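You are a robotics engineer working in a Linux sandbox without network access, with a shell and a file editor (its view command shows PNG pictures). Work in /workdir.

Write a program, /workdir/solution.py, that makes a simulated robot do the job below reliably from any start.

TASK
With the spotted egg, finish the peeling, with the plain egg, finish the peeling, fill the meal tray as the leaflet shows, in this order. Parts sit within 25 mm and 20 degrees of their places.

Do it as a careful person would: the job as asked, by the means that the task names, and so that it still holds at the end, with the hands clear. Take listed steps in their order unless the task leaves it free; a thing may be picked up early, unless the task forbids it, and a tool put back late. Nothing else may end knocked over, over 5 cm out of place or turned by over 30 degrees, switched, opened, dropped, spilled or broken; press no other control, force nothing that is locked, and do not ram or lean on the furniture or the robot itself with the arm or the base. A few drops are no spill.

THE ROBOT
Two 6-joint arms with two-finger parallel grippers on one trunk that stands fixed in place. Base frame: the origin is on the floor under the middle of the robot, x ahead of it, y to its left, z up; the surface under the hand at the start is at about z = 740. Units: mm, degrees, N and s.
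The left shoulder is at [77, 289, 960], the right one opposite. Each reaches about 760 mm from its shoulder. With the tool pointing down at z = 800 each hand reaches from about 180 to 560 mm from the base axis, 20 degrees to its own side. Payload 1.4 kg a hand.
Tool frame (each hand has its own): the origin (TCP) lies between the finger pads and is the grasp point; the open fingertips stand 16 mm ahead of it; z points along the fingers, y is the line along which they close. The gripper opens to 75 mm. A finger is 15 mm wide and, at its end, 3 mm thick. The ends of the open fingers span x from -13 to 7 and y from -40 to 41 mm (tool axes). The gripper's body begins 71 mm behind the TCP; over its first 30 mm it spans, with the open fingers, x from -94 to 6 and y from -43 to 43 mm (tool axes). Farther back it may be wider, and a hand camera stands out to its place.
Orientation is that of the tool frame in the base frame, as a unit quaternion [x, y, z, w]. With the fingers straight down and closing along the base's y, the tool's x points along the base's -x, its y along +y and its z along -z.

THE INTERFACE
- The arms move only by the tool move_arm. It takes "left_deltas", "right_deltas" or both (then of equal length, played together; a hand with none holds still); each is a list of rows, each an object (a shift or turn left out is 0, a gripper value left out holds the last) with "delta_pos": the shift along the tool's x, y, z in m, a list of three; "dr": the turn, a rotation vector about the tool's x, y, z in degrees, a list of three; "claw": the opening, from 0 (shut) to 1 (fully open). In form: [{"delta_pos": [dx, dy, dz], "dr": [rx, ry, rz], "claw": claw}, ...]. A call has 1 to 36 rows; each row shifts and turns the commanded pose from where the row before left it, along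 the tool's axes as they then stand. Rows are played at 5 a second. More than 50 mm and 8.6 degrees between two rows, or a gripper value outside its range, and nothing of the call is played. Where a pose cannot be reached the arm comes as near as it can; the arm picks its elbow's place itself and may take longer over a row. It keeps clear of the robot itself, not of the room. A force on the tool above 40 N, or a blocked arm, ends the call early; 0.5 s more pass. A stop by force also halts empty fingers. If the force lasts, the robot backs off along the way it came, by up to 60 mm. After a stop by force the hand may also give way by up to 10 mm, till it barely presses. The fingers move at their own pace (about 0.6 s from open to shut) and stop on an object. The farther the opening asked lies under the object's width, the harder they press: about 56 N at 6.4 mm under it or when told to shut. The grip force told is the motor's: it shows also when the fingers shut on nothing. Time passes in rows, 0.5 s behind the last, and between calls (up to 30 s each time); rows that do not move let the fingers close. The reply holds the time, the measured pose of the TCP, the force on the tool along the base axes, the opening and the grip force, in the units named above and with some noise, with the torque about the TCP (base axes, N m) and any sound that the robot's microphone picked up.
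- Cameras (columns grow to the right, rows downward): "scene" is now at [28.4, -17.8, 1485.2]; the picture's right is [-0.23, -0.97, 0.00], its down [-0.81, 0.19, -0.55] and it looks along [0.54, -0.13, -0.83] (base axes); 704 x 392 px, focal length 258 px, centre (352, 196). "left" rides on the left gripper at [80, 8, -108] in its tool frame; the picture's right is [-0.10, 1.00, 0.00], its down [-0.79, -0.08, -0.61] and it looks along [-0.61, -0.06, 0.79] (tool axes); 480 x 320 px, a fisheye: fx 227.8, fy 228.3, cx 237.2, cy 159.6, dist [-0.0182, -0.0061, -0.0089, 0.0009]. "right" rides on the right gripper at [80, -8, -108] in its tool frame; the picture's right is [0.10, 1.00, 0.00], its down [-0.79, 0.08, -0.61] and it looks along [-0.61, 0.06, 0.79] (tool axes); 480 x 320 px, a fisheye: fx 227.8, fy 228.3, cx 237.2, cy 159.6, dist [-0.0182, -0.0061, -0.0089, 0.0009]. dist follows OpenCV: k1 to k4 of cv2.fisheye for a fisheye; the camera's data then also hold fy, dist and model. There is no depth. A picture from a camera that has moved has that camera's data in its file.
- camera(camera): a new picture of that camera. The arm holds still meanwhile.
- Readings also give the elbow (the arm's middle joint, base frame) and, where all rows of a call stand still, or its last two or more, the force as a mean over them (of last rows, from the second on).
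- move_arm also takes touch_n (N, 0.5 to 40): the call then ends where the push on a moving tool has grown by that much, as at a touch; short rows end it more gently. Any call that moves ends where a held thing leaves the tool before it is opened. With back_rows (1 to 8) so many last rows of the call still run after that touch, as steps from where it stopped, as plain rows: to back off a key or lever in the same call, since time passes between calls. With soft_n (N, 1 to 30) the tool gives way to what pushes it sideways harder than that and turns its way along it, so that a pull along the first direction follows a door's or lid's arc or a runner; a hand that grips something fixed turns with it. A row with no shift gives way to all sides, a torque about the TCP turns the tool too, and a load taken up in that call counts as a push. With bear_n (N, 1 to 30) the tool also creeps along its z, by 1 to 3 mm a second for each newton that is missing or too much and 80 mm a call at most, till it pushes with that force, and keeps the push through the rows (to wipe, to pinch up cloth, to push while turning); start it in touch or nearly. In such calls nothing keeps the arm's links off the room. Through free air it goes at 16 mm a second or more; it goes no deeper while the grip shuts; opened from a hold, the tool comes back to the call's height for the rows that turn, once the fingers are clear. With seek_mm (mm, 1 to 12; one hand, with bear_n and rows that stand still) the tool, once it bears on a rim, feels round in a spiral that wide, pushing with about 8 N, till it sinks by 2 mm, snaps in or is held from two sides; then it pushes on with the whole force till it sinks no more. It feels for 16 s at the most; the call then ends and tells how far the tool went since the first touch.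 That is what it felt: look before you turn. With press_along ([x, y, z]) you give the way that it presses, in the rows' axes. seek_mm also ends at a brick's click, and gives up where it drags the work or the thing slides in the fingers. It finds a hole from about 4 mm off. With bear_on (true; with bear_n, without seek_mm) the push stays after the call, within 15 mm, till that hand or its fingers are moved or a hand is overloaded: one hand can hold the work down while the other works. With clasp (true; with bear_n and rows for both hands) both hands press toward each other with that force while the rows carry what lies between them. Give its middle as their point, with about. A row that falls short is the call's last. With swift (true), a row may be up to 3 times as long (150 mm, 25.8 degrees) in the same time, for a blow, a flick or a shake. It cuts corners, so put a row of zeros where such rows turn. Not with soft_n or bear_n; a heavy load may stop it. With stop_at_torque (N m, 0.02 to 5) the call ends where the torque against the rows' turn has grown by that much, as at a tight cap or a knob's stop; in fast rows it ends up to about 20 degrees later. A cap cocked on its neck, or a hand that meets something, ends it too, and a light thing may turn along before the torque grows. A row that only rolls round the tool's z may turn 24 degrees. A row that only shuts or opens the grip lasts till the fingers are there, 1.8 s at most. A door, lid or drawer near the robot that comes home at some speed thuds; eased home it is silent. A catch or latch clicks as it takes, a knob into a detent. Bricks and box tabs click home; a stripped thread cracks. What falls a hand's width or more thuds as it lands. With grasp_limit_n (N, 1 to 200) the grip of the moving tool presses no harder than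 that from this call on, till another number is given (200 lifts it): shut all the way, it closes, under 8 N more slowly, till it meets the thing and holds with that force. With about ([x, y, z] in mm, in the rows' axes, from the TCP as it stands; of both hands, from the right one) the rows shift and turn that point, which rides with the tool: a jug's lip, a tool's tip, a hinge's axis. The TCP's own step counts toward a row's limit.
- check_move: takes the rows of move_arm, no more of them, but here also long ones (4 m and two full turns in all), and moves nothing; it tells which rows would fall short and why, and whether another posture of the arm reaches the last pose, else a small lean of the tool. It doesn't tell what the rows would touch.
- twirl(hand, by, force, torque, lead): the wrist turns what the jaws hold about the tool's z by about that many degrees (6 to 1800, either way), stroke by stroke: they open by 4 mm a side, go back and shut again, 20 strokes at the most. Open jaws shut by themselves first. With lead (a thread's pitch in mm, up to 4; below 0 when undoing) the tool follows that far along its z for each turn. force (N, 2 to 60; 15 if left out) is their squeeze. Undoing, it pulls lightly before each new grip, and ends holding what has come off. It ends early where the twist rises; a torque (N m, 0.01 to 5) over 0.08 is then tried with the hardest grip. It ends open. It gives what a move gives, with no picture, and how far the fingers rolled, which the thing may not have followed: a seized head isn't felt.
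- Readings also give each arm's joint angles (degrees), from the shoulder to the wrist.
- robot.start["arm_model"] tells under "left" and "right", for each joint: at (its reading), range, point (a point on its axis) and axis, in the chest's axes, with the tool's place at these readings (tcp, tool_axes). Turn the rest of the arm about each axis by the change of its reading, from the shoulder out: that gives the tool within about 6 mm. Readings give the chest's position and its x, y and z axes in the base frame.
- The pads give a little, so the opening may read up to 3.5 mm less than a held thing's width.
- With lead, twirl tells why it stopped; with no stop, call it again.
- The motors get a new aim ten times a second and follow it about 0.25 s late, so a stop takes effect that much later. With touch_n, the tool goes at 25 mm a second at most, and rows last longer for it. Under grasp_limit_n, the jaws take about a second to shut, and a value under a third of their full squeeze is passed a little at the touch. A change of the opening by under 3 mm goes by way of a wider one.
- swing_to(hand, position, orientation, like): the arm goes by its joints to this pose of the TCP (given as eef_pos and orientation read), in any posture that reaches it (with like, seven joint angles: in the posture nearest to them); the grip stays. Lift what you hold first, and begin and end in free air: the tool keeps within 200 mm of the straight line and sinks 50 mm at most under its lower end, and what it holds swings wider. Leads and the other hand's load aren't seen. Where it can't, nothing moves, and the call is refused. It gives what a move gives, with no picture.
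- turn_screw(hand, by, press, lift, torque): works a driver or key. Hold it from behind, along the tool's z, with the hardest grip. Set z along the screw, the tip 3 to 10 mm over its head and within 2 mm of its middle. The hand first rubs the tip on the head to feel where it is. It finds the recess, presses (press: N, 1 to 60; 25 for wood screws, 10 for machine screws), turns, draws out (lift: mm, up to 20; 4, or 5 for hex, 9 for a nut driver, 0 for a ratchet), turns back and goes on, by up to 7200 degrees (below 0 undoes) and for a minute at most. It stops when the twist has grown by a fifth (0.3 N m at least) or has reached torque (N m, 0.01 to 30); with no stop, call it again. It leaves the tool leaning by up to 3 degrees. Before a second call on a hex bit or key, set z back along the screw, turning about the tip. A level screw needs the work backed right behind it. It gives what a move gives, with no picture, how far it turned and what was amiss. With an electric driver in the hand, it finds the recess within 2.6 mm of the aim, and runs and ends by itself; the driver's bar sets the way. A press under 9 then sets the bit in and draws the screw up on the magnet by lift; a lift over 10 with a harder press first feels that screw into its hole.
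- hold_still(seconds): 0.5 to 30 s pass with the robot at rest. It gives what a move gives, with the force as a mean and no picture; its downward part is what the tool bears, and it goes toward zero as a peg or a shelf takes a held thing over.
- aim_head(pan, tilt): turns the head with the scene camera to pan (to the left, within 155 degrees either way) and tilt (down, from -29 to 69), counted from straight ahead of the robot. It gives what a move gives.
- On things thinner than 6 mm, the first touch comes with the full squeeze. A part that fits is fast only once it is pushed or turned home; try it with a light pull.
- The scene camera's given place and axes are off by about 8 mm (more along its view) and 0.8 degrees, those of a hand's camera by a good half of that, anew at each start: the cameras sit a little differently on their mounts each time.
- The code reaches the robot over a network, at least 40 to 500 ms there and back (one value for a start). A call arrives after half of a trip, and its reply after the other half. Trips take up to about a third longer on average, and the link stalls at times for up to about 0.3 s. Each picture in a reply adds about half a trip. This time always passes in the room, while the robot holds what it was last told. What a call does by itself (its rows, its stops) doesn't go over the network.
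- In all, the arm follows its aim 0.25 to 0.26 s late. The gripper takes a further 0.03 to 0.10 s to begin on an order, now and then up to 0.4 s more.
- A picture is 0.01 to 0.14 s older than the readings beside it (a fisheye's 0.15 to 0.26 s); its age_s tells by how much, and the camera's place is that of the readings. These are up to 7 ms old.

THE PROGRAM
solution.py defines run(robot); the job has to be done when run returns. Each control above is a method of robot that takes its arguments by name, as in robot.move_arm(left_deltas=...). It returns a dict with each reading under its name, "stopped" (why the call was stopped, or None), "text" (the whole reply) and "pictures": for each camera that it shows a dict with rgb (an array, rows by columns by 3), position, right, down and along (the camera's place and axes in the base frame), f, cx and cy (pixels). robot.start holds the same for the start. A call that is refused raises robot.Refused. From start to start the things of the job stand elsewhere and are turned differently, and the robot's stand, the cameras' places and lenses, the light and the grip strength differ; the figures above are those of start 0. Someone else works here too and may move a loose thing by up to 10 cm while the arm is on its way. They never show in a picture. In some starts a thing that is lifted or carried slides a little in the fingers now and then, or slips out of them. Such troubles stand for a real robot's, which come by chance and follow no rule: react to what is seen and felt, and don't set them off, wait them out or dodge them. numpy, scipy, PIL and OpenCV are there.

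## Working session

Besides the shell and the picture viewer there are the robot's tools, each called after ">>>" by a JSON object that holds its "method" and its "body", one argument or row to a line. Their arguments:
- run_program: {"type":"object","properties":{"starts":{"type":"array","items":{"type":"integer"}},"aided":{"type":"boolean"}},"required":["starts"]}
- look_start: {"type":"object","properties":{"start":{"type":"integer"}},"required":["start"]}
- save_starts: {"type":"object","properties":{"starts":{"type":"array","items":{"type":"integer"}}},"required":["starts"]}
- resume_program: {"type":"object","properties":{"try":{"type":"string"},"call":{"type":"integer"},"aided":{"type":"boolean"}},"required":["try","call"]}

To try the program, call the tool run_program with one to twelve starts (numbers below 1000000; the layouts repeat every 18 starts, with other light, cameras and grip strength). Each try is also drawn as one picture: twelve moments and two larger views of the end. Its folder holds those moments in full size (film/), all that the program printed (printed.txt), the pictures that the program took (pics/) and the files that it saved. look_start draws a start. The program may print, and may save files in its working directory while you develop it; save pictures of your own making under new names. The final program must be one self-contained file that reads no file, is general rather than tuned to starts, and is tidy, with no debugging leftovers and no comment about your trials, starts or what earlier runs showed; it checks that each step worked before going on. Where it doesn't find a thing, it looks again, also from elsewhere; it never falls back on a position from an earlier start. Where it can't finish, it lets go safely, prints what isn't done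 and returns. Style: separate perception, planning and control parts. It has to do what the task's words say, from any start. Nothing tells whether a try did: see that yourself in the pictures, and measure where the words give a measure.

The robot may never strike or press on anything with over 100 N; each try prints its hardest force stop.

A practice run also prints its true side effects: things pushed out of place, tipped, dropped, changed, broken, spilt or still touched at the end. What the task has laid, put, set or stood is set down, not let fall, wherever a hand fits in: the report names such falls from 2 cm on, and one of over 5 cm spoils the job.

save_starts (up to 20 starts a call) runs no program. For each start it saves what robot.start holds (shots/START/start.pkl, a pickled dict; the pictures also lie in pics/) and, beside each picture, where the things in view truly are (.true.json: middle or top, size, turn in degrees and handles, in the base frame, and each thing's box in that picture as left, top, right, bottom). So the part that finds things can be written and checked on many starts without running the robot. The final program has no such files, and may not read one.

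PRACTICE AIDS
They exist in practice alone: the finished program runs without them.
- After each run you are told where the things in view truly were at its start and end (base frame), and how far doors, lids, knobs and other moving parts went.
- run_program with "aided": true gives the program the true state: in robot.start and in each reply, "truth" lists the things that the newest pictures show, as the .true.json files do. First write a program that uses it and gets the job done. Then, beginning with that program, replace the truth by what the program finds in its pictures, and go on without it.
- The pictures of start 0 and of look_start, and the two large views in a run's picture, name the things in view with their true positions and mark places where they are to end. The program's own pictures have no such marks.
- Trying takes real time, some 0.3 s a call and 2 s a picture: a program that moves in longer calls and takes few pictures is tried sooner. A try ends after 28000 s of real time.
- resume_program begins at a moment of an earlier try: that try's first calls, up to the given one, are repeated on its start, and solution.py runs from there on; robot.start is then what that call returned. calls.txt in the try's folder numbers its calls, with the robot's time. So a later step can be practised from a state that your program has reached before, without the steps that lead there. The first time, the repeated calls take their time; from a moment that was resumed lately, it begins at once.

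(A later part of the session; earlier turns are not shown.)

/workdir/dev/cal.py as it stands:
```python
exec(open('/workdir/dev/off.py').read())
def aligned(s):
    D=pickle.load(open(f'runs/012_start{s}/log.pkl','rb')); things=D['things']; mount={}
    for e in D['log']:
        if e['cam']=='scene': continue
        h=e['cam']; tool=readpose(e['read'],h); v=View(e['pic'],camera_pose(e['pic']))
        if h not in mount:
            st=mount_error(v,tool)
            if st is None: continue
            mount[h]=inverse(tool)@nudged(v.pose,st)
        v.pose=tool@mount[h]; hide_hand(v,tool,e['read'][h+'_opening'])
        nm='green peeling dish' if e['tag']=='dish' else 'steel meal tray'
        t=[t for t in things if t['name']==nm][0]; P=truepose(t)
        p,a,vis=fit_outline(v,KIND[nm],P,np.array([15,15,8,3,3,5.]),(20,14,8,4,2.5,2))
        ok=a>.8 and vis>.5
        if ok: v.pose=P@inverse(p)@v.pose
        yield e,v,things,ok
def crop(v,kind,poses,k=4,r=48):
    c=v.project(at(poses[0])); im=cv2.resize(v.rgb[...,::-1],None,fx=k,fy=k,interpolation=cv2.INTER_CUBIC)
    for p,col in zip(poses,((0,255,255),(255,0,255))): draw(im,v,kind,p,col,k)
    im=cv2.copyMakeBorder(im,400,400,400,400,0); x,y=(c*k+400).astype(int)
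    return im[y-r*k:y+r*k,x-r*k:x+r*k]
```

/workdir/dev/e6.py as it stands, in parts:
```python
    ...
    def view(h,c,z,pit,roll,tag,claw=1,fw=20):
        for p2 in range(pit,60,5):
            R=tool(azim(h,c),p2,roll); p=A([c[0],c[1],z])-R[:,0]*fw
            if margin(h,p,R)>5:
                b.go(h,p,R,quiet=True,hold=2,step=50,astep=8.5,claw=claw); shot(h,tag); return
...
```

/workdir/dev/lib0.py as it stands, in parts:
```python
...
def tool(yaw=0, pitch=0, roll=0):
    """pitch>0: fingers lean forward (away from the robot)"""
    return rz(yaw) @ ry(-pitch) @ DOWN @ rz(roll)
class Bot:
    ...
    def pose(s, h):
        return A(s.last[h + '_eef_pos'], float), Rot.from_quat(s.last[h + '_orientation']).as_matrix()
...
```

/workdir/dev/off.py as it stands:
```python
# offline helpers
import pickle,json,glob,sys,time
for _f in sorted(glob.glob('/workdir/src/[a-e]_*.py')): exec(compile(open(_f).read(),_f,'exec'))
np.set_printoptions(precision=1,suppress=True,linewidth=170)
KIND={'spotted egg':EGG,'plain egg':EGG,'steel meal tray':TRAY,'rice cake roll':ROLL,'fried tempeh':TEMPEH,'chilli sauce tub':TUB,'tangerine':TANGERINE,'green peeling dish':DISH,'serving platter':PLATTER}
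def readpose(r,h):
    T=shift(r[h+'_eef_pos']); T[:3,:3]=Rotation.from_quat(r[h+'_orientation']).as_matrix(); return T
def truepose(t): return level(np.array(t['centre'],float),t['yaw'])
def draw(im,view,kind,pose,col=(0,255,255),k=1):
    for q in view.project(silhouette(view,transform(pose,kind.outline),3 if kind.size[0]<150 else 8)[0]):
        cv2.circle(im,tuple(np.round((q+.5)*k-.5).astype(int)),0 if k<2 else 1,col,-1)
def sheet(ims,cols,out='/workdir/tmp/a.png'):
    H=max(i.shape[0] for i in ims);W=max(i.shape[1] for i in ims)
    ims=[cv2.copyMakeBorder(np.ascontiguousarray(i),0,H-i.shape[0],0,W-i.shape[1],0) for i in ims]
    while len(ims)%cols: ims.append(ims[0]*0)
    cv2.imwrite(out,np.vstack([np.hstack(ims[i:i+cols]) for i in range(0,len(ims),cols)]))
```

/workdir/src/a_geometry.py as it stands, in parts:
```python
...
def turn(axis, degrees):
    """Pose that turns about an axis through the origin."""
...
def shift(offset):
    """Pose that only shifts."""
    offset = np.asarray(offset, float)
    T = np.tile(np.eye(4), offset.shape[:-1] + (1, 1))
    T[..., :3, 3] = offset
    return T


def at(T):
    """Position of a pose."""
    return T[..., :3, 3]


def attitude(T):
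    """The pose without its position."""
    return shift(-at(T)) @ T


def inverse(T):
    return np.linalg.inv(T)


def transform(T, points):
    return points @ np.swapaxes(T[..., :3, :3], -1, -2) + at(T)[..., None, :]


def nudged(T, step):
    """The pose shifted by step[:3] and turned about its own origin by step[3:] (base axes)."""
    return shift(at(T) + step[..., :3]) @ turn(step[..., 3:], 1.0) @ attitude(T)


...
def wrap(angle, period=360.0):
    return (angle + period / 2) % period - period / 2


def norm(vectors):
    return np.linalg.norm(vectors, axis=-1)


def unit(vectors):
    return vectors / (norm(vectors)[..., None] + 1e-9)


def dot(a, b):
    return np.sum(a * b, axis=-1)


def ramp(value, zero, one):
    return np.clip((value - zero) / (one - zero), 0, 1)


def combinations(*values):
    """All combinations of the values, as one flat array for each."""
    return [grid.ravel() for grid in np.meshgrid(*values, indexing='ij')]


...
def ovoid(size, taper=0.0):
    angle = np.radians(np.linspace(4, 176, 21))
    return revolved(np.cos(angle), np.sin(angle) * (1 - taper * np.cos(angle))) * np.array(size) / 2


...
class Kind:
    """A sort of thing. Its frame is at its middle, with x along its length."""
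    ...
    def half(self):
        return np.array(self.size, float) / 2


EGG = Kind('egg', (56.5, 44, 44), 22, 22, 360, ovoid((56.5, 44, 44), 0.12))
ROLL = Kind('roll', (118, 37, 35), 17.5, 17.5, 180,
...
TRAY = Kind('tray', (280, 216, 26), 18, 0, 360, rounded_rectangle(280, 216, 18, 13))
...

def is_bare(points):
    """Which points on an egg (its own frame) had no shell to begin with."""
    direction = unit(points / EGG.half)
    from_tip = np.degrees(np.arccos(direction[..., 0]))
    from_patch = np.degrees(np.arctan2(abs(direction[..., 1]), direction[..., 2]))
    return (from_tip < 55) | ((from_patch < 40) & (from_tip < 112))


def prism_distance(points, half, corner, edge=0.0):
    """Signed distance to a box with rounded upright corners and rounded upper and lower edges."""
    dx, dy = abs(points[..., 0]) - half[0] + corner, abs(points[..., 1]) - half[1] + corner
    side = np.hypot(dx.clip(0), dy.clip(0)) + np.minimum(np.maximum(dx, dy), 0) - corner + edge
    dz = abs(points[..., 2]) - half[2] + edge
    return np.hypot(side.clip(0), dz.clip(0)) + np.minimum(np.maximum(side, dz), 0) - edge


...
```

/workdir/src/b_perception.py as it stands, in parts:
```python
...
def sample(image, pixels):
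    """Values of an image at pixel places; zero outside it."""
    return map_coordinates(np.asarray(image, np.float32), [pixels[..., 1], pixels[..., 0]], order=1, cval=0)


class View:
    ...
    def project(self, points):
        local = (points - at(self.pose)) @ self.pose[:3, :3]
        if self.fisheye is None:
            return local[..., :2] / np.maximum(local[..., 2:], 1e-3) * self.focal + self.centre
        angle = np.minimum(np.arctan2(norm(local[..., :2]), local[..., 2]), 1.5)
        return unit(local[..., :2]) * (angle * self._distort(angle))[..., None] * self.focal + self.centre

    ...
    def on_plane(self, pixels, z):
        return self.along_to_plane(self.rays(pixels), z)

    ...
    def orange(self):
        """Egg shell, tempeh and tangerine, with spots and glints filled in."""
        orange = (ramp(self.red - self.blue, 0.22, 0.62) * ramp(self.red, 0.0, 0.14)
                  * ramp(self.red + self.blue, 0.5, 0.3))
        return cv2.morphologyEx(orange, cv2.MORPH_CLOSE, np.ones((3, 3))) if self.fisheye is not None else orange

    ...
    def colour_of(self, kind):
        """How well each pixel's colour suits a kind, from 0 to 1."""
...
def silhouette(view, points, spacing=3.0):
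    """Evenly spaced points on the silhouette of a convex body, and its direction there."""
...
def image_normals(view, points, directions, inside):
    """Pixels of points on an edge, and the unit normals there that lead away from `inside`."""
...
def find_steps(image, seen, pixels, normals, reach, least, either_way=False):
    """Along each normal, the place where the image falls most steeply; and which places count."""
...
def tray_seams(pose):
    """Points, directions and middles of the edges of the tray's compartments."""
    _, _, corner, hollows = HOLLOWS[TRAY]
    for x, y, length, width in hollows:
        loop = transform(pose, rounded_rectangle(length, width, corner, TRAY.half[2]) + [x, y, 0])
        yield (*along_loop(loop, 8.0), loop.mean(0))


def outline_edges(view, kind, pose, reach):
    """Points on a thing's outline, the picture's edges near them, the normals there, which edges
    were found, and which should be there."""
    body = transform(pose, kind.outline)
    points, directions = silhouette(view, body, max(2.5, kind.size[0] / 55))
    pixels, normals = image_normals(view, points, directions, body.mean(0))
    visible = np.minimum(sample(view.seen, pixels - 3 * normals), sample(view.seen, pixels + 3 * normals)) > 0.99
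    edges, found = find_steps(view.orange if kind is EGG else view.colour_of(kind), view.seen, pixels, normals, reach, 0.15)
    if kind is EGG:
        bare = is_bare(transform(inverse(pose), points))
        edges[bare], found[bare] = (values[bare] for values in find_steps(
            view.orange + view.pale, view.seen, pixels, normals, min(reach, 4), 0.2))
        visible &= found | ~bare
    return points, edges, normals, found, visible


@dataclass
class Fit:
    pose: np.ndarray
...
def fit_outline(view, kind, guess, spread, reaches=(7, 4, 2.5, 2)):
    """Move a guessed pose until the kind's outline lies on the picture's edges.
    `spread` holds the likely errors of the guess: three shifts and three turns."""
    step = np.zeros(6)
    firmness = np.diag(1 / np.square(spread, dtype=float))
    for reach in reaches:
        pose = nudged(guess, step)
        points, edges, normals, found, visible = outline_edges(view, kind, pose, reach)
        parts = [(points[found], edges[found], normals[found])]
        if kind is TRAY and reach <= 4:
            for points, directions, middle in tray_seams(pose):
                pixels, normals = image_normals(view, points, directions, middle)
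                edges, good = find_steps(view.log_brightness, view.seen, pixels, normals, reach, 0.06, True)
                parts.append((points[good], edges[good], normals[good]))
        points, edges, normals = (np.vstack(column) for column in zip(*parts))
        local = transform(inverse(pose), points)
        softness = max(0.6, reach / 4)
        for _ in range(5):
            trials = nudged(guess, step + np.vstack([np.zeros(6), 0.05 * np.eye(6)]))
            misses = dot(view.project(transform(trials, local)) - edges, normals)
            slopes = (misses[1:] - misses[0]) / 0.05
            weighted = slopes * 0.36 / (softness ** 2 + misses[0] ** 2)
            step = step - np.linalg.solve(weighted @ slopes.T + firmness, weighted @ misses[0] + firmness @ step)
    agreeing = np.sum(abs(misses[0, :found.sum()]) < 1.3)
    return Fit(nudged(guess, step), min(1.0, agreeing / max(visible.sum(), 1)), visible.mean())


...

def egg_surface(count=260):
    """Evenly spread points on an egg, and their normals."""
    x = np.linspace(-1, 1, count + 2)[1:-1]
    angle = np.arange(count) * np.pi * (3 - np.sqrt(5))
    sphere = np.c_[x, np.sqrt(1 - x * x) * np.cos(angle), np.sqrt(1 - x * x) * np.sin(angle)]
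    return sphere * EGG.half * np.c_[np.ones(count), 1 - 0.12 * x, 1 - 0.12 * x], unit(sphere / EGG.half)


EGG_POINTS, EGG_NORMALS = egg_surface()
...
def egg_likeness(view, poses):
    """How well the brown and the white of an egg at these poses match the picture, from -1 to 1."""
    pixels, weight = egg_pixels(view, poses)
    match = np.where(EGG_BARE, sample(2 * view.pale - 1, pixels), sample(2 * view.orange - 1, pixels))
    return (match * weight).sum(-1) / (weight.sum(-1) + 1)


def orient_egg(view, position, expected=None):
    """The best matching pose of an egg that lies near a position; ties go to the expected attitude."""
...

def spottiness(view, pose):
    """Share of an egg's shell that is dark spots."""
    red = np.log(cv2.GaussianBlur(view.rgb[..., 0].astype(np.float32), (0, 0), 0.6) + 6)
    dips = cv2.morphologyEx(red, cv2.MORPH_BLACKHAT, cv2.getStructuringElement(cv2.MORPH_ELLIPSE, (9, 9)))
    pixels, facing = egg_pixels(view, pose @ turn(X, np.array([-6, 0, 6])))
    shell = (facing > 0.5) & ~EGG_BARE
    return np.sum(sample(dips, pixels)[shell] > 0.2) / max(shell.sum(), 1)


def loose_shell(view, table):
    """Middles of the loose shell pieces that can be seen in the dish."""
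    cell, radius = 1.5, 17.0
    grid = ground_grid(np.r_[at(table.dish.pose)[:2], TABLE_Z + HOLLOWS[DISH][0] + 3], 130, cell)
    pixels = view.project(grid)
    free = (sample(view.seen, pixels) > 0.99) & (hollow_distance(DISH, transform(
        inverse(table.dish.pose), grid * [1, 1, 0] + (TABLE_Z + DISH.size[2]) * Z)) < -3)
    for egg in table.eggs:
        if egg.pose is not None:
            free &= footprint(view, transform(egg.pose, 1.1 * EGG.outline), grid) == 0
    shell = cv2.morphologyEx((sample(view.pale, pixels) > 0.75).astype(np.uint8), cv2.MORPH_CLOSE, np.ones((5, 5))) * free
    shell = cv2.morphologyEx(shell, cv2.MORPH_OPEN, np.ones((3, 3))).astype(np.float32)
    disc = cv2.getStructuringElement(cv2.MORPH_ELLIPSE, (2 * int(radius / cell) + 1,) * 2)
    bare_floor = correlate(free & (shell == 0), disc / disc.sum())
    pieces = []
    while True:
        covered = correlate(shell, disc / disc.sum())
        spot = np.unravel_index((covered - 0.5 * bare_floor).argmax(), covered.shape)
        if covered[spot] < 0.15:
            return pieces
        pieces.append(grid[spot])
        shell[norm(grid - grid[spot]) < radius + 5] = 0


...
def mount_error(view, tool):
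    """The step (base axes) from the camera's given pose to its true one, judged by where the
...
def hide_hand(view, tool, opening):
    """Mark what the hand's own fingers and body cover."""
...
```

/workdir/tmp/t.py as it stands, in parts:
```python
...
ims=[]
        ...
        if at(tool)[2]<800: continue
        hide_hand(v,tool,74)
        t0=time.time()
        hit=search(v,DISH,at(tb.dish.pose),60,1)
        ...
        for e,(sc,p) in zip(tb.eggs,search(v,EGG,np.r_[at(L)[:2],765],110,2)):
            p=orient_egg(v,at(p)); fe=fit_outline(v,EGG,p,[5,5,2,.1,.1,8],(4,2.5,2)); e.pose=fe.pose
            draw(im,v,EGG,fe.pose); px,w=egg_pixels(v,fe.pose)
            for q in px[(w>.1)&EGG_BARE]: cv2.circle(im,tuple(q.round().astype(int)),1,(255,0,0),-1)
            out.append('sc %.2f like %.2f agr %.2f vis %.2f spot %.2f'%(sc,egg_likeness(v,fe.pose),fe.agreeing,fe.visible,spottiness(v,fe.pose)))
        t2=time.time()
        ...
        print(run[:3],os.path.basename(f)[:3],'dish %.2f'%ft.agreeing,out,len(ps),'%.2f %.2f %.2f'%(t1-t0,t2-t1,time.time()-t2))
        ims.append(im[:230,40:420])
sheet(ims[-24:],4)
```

View /workdir/tmp/a.png

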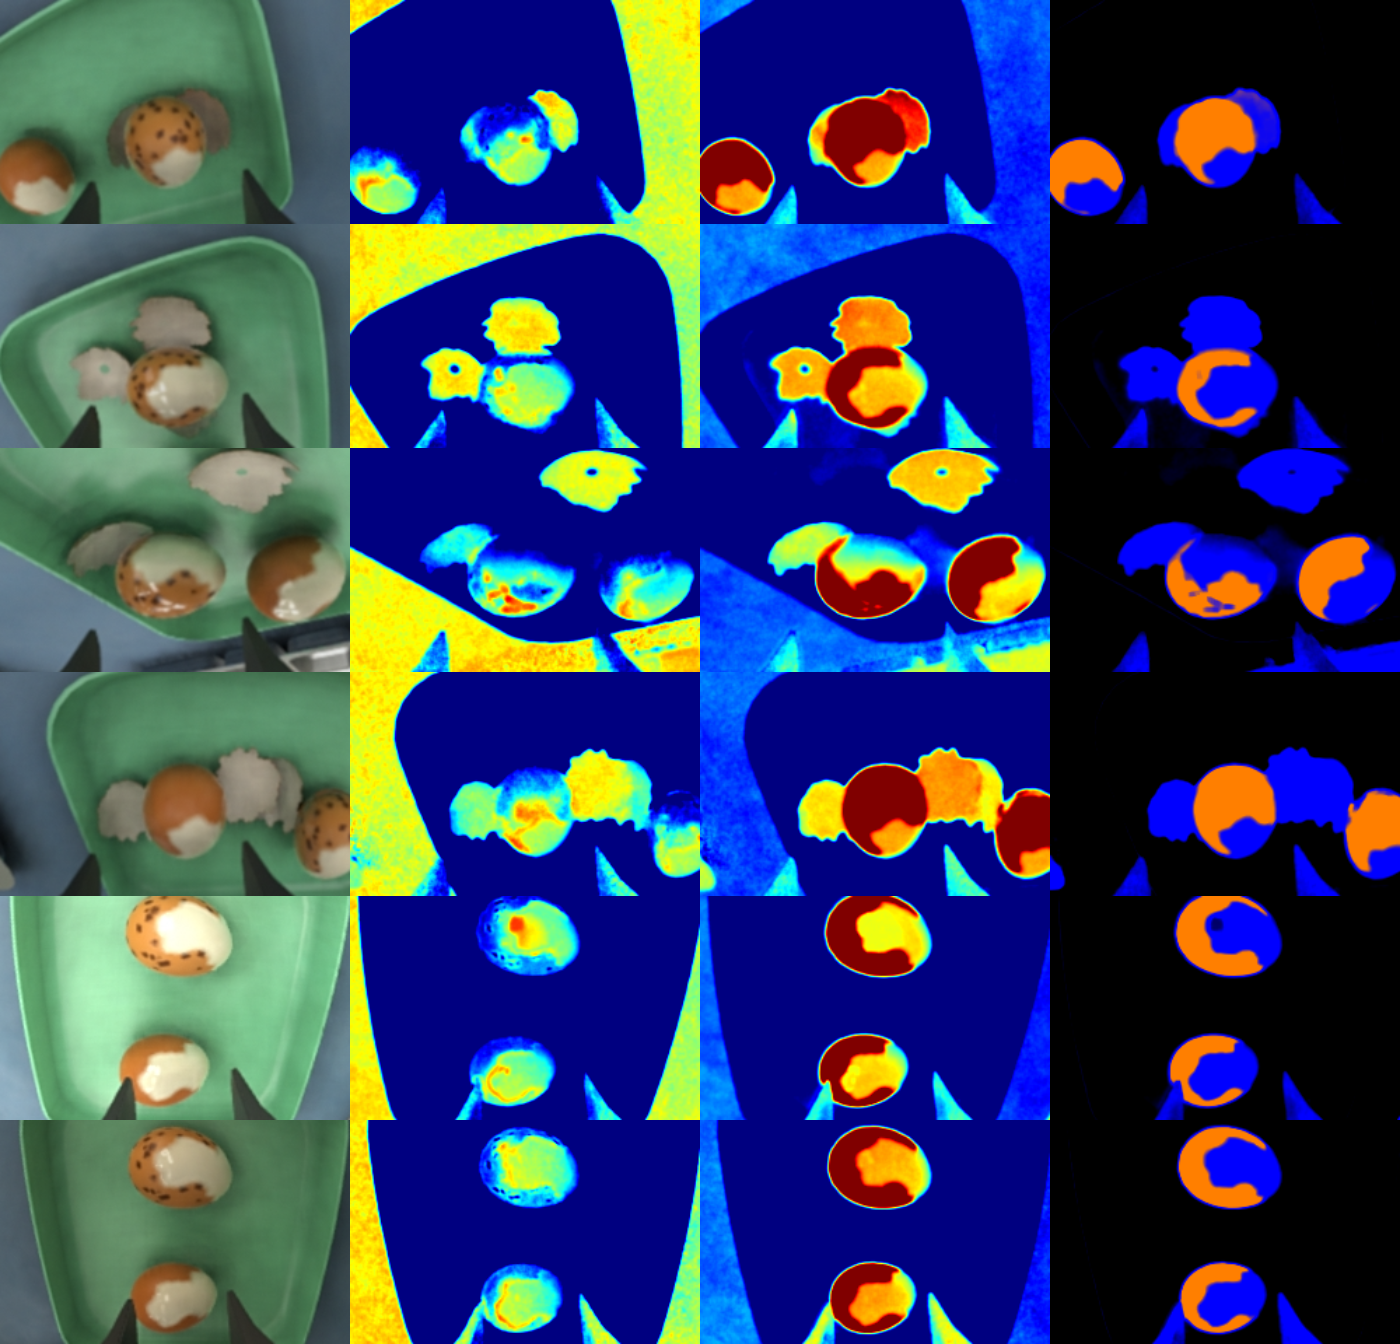

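```bash
cd /workdir && sed -i 's/p,a,vis=fit_outline(v,KIND\[nm\],P,np.array(\[15,15,8,3,3,5.\]),(20,14,8,4,2.5,2))/f=fit_outline(v,KIND[nm],P,np.array([15,15,8,3,3,5.]),(20,14,8,4,2.5,2)); p,a,vis=f.pose,f.agreeing,f.visible/' dev/cal.py && rm tmp/a.png && python tmp/t2.py
```

```text
spotted egg [(-140, 0), (-130, 0), (-119, 0), (-110, 0), (-100, 0), (-90, 50), (-80, 47), (-70, 42), (-59, 43), (-50, 46), (-40, 46), (-29, 53), (-20, 59), (-10, 109), (0, 115), (10, 120), (20, 121), (29, 114), (40, 106), (50, 103), (59, 79), (70, 63), (80, 0), (90, 0), (100, 0), (110, 0), (119, 0), (130, 0), (140, 0)]
plain egg [(-140, 0), (-130, 0), (-119, 0), (-110, 0), (-100, 0), (-90, 0), (-80, 0), (-70, 0), (-59, 48), (-50, 46), (-40, 47), (-29, 50), (-20, 58), (-10, 108), (0, 114), (10, 119), (20, 120), (29, 114), (40, 106), (50, 103), (59, 66), (70, 61), (80, 60), (90, 57), (100, 53), (110, 0), (119, 0), (130, 0), (140, 0)]
```

View /workdir/tmp/a.png

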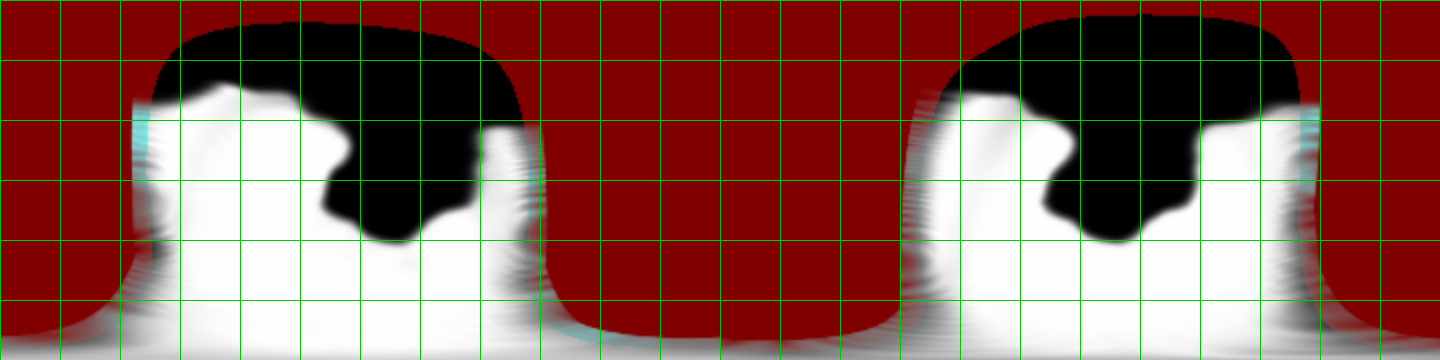

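```bash
cd /workdir && python - <<'EOF'
a=open('src/a_geometry.py').read()
i=a.index("def is_bare"); j=a.index("def prism_distance")
a=a[:i].rstrip('\n')+'''

# The edge of that shell: degrees round from the patch, and degrees from the pointed end.
SHELL_EDGE = np.array([[-180, 52], [-92, 43], [-55, 48], [-42, 58], [-30, 72], [-38, 103], [-20, 113], [-4, 121],
                       [18, 106], [35, 102], [38, 64], [78, 53], [180, 52]], float)


def on_egg(around, from_tip):
    """Points on an egg (its own frame) and its normals there."""
    around, from_tip = np.radians(around), np.radians(from_tip)
    sphere = np.stack([np.cos(from_tip), np.sin(from_tip) * np.sin(around), np.sin(from_tip) * np.cos(around)], -1)
    return sphere * EGG.half * (1 - EGG_TAPER * sphere[:, :1] * [0, 1, 1]), unit(sphere / EGG.half)


def is_bare(points):
    """Which points on an egg (its own frame) had no shell to begin with."""
    around = np.degrees(np.arctan2(points[:, 1], points[:, 2]))
    from_tip = np.degrees(np.arccos(np.clip(points[:, 0] / EGG.half[0], -1, 1)))
    return from_tip < np.interp(around, np.sort(SHELL_EDGE[:, 0]), SHELL_EDGE[:, 1])


'''+a[j:]
a=a.replace("EGG = Kind('egg', (56.5, 44, 44), 22, 22, 360, ovoid((56.5, 44, 44), 0.12))","EGG_TAPER = 0.12\nEGG = Kind('egg', (56.5, 44, 44), 22, 22, 360, ovoid((56.5, 44, 44), EGG_TAPER))")
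open('src/a_geometry.py','w').write(a)

b=open('src/b_perception.py').read()
i=b.index("def egg_surface"); j=b.index("def spottiness")
b=b[:i]+'''EGG_POINTS, EGG_NORMALS = on_egg(np.arange(300) * 137.508, np.degrees(np.arccos(np.linspace(-1, 1, 302)[1:-1])))
EGG_BARE = is_bare(EGG_POINTS)


def egg_pixels(view, poses):
    """Pixels of an egg's surface points, and how squarely each faces the camera."""
    points = transform(poses, EGG_POINTS)
    return view.project(points), dot(transform(attitude(poses), EGG_NORMALS), unit(at(view.pose) - points)).clip(0)


def egg_matches(view, poses, offsets):
    """How well an egg's brown and white match the picture, for each pose and each offset in pixels.
    Brown counts most, since loose shell and steel look like the white."""
    evidence = np.stack([2 * view.orange - 1, 1.2 * view.pale - 1 + 0.2 * view.orange]) * view.seen
    evidence = np.pad(evidence, ((0, 0), (1, 1), (1, 1))).astype(np.float32)
    pixels, facing = egg_pixels(view, poses)
    pixels = np.round(pixels).astype(int) + 1
    layer, size = EGG_BARE.astype(int), np.array(evidence.shape[:0:-1])
    scores = []
    for offset in offsets:
        places = (pixels + offset).clip(0, size - 1)
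        scores.append(dot(evidence[layer, places[..., 1], places[..., 0]], facing) / facing.sum(-1))
    return np.stack(scores, -1)


def fit_egg(view, position, expected):
    """Fit of an egg that lies near a position; in doubt, the nearest to the expected attitude."""
    yaw, roll = combinations(np.arange(0, 360, 15), np.arange(0, 360, 20))
    poses = shift(position) @ turn(Z, yaw) @ turn(X, roll)
    pixel_size = norm(position - at(view.pose)) / view.focal[0]
    offsets = np.round(np.stack(combinations(*[np.arange(-12, 12.1, 3)] * 2), -1) / pixel_size).astype(int)
    matches = egg_matches(view, poses, offsets)

    def likely(poses):
        return 0.012 * np.sum(poses[..., :3, :3] * expected[:3, :3], (-1, -2))

    scores, fits = matches.max(1) + likely(poses), []
    for _ in range(3):
        best = scores.argmax()
        middle = view.on_plane(view.project(position) + offsets[matches[best].argmax()], position[2])
        fits.append(fit_outline(view, EGG, shift(middle) @ attitude(poses[best]), (5, 5, 3, 6, 6, 10), (5, 3, 2)))
        scores[(abs(wrap(yaw - yaw[best])) < 25) & (abs(wrap(roll - roll[best])) < 45)] = -9
    return max(fits, key=lambda fit: egg_matches(view, fit.pose, [0])[0] + 0.2 * fit.agreeing + likely(fit.pose))


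'''+b[j:]
b=b.replace("shell = (facing > 0.5) & ~EGG_BARE","shell = (facing * sample(view.seen, pixels) > 0.5) & ~EGG_BARE")
i=b.index("def outline_edges"); j=b.index("@dataclass\nclass Fit")
b=b[:i]+'''def in_sight(view, pixels, normals):
    return np.minimum(sample(view.seen, pixels - 3 * normals), sample(view.seen, pixels + 3 * normals)) > 0.99


def outline_edges(view, kind, pose, reach):
    """Points on a thing's outline, the picture's edges near them, the normals there,
    which edges were found, and which should be there."""
    body = transform(pose, kind.outline)
    points, directions = silhouette(view, body, max(2.5, kind.size[0] / 55))
    pixels, normals = image_normals(view, points, directions, body.mean(0))
    visible = in_sight(view, pixels, normals)
    if kind is not EGG:
        edges, found = find_steps(view.colour_of(kind), view.seen, pixels, normals, reach, 0.15)
        return points, edges, normals, found, visible
    edges, found = find_steps(view.orange, view.seen, pixels, normals, reach, 0.3)
    bare = is_bare(transform(inverse(pose), points))
    white_edges, white_found = find_steps(view.red, view.seen, pixels, normals, min(reach, 3), 0.1)
    edges[bare], found[bare] = white_edges[bare], white_found[bare]
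    return points, edges, normals, found, visible


def inner_edges(view, kind, pose, reach):
    """Like outline_edges, for the edges within the outline: the tray's seams and the edge of an egg's shell."""
    if kind is TRAY and reach <= 4:
        for points, directions, middle in tray_seams(pose):
            pixels, normals = image_normals(view, points, directions, middle)
            edges, found = find_steps(view.log_brightness, view.seen, pixels, normals, reach, 0.06, True)
            yield points[found], edges[found], normals[found]
    if kind is EGG:
        corners = SHELL_EDGE * [0.7, 1]
        run = np.r_[0, np.cumsum(norm(np.diff(corners, axis=0)))]
        around, from_tip = (np.interp(np.arange(0, run[-1], 6), run, column) for column in SHELL_EDGE.T)
        points, outward = on_egg(around, from_tip)
        points, outward = transform(pose, points), transform(attitude(pose), outward)
        directions = unit(np.gradient(points, axis=0))
        pixels, normals = image_normals(view, points, directions, points + np.cross(outward, directions))
        edges, found = find_steps(view.orange, view.seen, pixels, normals, reach, 0.3, True)
        found &= dot(outward, unit(at(view.pose) - points)) > 0.45
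        yield points[found], edges[found], normals[found]


'''+b[j:]
i=b.index("        parts = [(points[found]"); j=b.index("        points, edges, normals = (np.vstack")
b=b[:i]+"        parts = [(points[found], edges[found], normals[found]), *inner_edges(view, kind, pose, reach)]\n"+b[j:]
b=b.replace("* ramp(self.red + self.blue, 0.5, 0.3))","* ramp(self.red + self.blue, 0.5, 0.3))").replace("ramp(self.red - self.blue, 0.22, 0.62) * ramp(self.red, 0.0, 0.14)","ramp(self.red - self.blue, 0.2, 0.55) * ramp(self.red, 0.02, 0.16)")
b=b.replace('''        if covered[spot] < 0.15:
            return pieces
        pieces.append(grid[spot])
        shell[norm(grid - grid[spot]) < radius + 5] = 0''','''        if covered[spot] < 0.15:
            return pieces
        pieces.append(grid[spot])
        shell[norm(grid - grid[spot]) < radius + 8] = 0''')
open('src/b_perception.py','w').write(b)
t=open('tmp/t.py').read()
t=t.replace("p=orient_egg(v,at(p)); fe=fit_outline(v,EGG,p,[5,5,2,.1,.1,8],(4,2.5,2));","fe=fit_egg(v,at(p),np.zeros((4,4)));").replace("egg_likeness(v,fe.pose)","egg_matches(v,fe.pose,[0])[0]")
t=t.replace("        hide_hand(v,tool,74)\n","        if mount is None: mount=inverse(tool)@nudged(v.pose,mount_error(v,tool))\n        v.pose=tool@mount; hide_hand(v,tool,72)\n")
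t=t.replace("agr %.2f vis %.2f spot %.2f'%(","agr %.2f vis %.2f spot %.2f z %.0f pitch %.0f'%(").replace("spottiness(v,fe.pose)))","spottiness(v,fe.pose),at(fe.pose)[2],fe.pose[2,0]*57))")
t=t.replace("sheet(ims[-24:],4)","sheet(ims[1:7]+ims[8:],5)").replace("im[:230,40:420]","im[:200,80:400]")
open('tmp/t.py','w').write(t)
EOF
rm tmp/a.png; python tmp/t.py
```

```text
008 000 dish 1.00 ['sc 0.50 like 0.50 agr 0.88 vis 1.00 spot 0.00 z 763 pitch -1'] 0 0.40 0.94 0.03
008 016 dish 1.00 ['sc 0.58 like 0.62 agr 0.93 vis 0.72 spot 0.00 z 764 pitch -0', 'sc 0.52 like 0.67 agr 0.84 vis 1.00 spot 0.09 z 761 pitch -4'] 2 0.37 1.65 0.04
008 032 dish 1.00 ['sc 0.59 like 0.61 agr 0.90 vis 0.79 spot 0.00 z 764 pitch -2', 'sc 0.44 like 0.67 agr 0.91 vis 1.00 spot 0.11 z 759 pitch -4'] 2 0.36 1.53 0.04
008 047 dish 1.00 ['sc 0.58 like 0.60 agr 0.92 vis 0.77 spot 0.00 z 763 pitch -2', 'sc 0.55 like 0.55 agr 0.84 vis 1.00 spot 0.06 z 763 pitch 3'] 2 0.38 1.57 0.04
008 063 dish 1.00 ['sc 0.63 like 0.64 agr 0.72 vis 0.65 spot 0.09 z 762 pitch -5', 'sc 0.43 like 0.68 agr 0.95 vis 1.00 spot 0.00 z 760 pitch -2'] 4 0.36 1.65 0.05
008 078 dish 1.00 ['sc 0.71 like 0.71 agr 0.74 vis 1.00 spot 0.12 z 763 pitch -2', 'sc 0.47 like 0.68 agr 0.91 vis 1.00 spot 0.00 z 760 pitch -3'] 4 0.33 1.36 0.04
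008 094 dish 1.00 ['sc 0.67 like 0.63 agr 0.70 vis 0.91 spot 0.08 z 764 pitch -0', 'sc 0.49 like 0.70 agr 0.88 vis 1.00 spot 0.00 z 760 pitch -1'] 4 0.31 1.07 0.03
009 000 dish 1.00 ['sc 0.50 like 0.50 agr 0.88 vis 1.00 spot 0.00 z 763 pitch -1'] 0 0.24 0.57 0.02
009 012 dish 1.00 ['sc 0.57 like 0.59 agr 0.98 vis 0.77 spot 0.00 z 763 pitch -1', 'sc 0.53 like 0.66 agr 0.90 vis 1.00 spot 0.13 z 760 pitch -5'] 2 0.24 1.01 0.02
009 023 dish 1.00 ['sc 0.42 like 0.39 agr 0.70 vis 1.00 spot 0.00 z 763 pitch -1', 'sc 0.32 like 0.42 agr 0.87 vis 1.00 spot 0.09 z 759 pitch 0'] 2 0.24 1.32 0.03
009 037 dish 0.98 ['sc 0.35 like 0.29 agr 0.84 vis 0.74 spot 0.00 z 764 pitch -3', 'sc 0.17 like 0.41 agr 0.60 vis 1.00 spot 0.07 z 761 pitch 1'] 3 0.37 1.56 0.03
009 047 dish 1.00 ['sc 0.56 like 0.60 agr 0.81 vis 0.81 spot 0.00 z 761 pitch -3', 'sc 0.35 like 0.58 agr 0.75 vis 1.00 spot 0.08 z 759 pitch 6'] 3 0.24 1.09 0.03
009 059 dish 1.00 ['sc 0.52 like 0.63 agr 0.79 vis 1.00 spot 0.06 z 757 pitch -6'] 5 0.25 0.59 0.04
009 069 dish 1.00 ['sc 0.37 like 0.70 agr 0.84 vis 1.00 spot 0.09 z 757 pitch -6', 'sc 0.12 like 0.16 agr 0.97 vis 0.42 spot 0.00 z 765 pitch -4'] 4 0.28 1.10 0.03
009 084 dish 0.97 ['sc 0.58 like 0.34 agr 0.72 vis 1.00 spot 0.10 z 762 pitch 2', 'sc 0.51 like 0.48 agr 0.68 vis 0.92 spot 0.00 z 764 pitch -1'] 2 0.24 1.12 0.03
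009 098 dish 1.00 ['sc 0.89 like 0.72 agr 0.57 vis 1.00 spot 0.07 z 763 pitch -10', 'sc 0.52 like 0.50 agr 0.72 vis 1.00 spot 0.00 z 764 pitch -1'] 2 0.26 1.06 0.03
009 101 dish 1.00 ['sc 0.60 like 0.77 agr 0.95 vis 1.00 spot 0.02 z 761 pitch -8', 'sc 0.56 like 0.65 agr 0.99 vis 1.00 spot 0.00 z 760 pitch -3'] 4 0.25 1.13 0.03
010 087 dish 0.57 ['sc 0.41 like 0.44 agr 0.40 vis 0.73 spot 0.00 z 765 pitch -1', 'sc 0.40 like 0.64 agr 0.66 vis 0.62 spot 0.06 z 767 pitch -2'] 3 0.25 1.26 0.04
010 090 dish 0.65 ['sc 0.52 like 0.52 agr 0.33 vis 0.93 spot 0.00 z 767 pitch 0', 'sc 0.28 like 0.41 agr 0.87 vis 0.47 spot 0.04 z 767 pitch -0'] 3 0.35 1.11 0.04
010 101 dish 0.53 ['sc 0.96 like 0.93 agr 0.56 vis 1.00 spot 0.07 z 768 pitch 1', 'sc 0.12 like 0.13 agr 1.00 vis 0.24 spot 0.00 z 765 pitch -0'] 3 0.25 1.07 0.04
010 121 dish 0.64 ['sc 0.95 like 0.91 agr 0.90 vis 1.00 spot 0.11 z 775 pitch 2', 'sc 0.55 like 0.52 agr 0.39 vis 0.78 spot 0.00 z 767 pitch -4'] 5 0.32 1.41 0.05
010 141 dish 0.81 ['sc 0.85 like 0.78 agr 0.55 vis 0.88 spot 0.06 z 765 pitch -7', 'sc 0.16 like 0.24 agr 0.64 vis 0.58 spot 0.00 z 767 pitch -2'] 5 0.27 1.00 0.03
```

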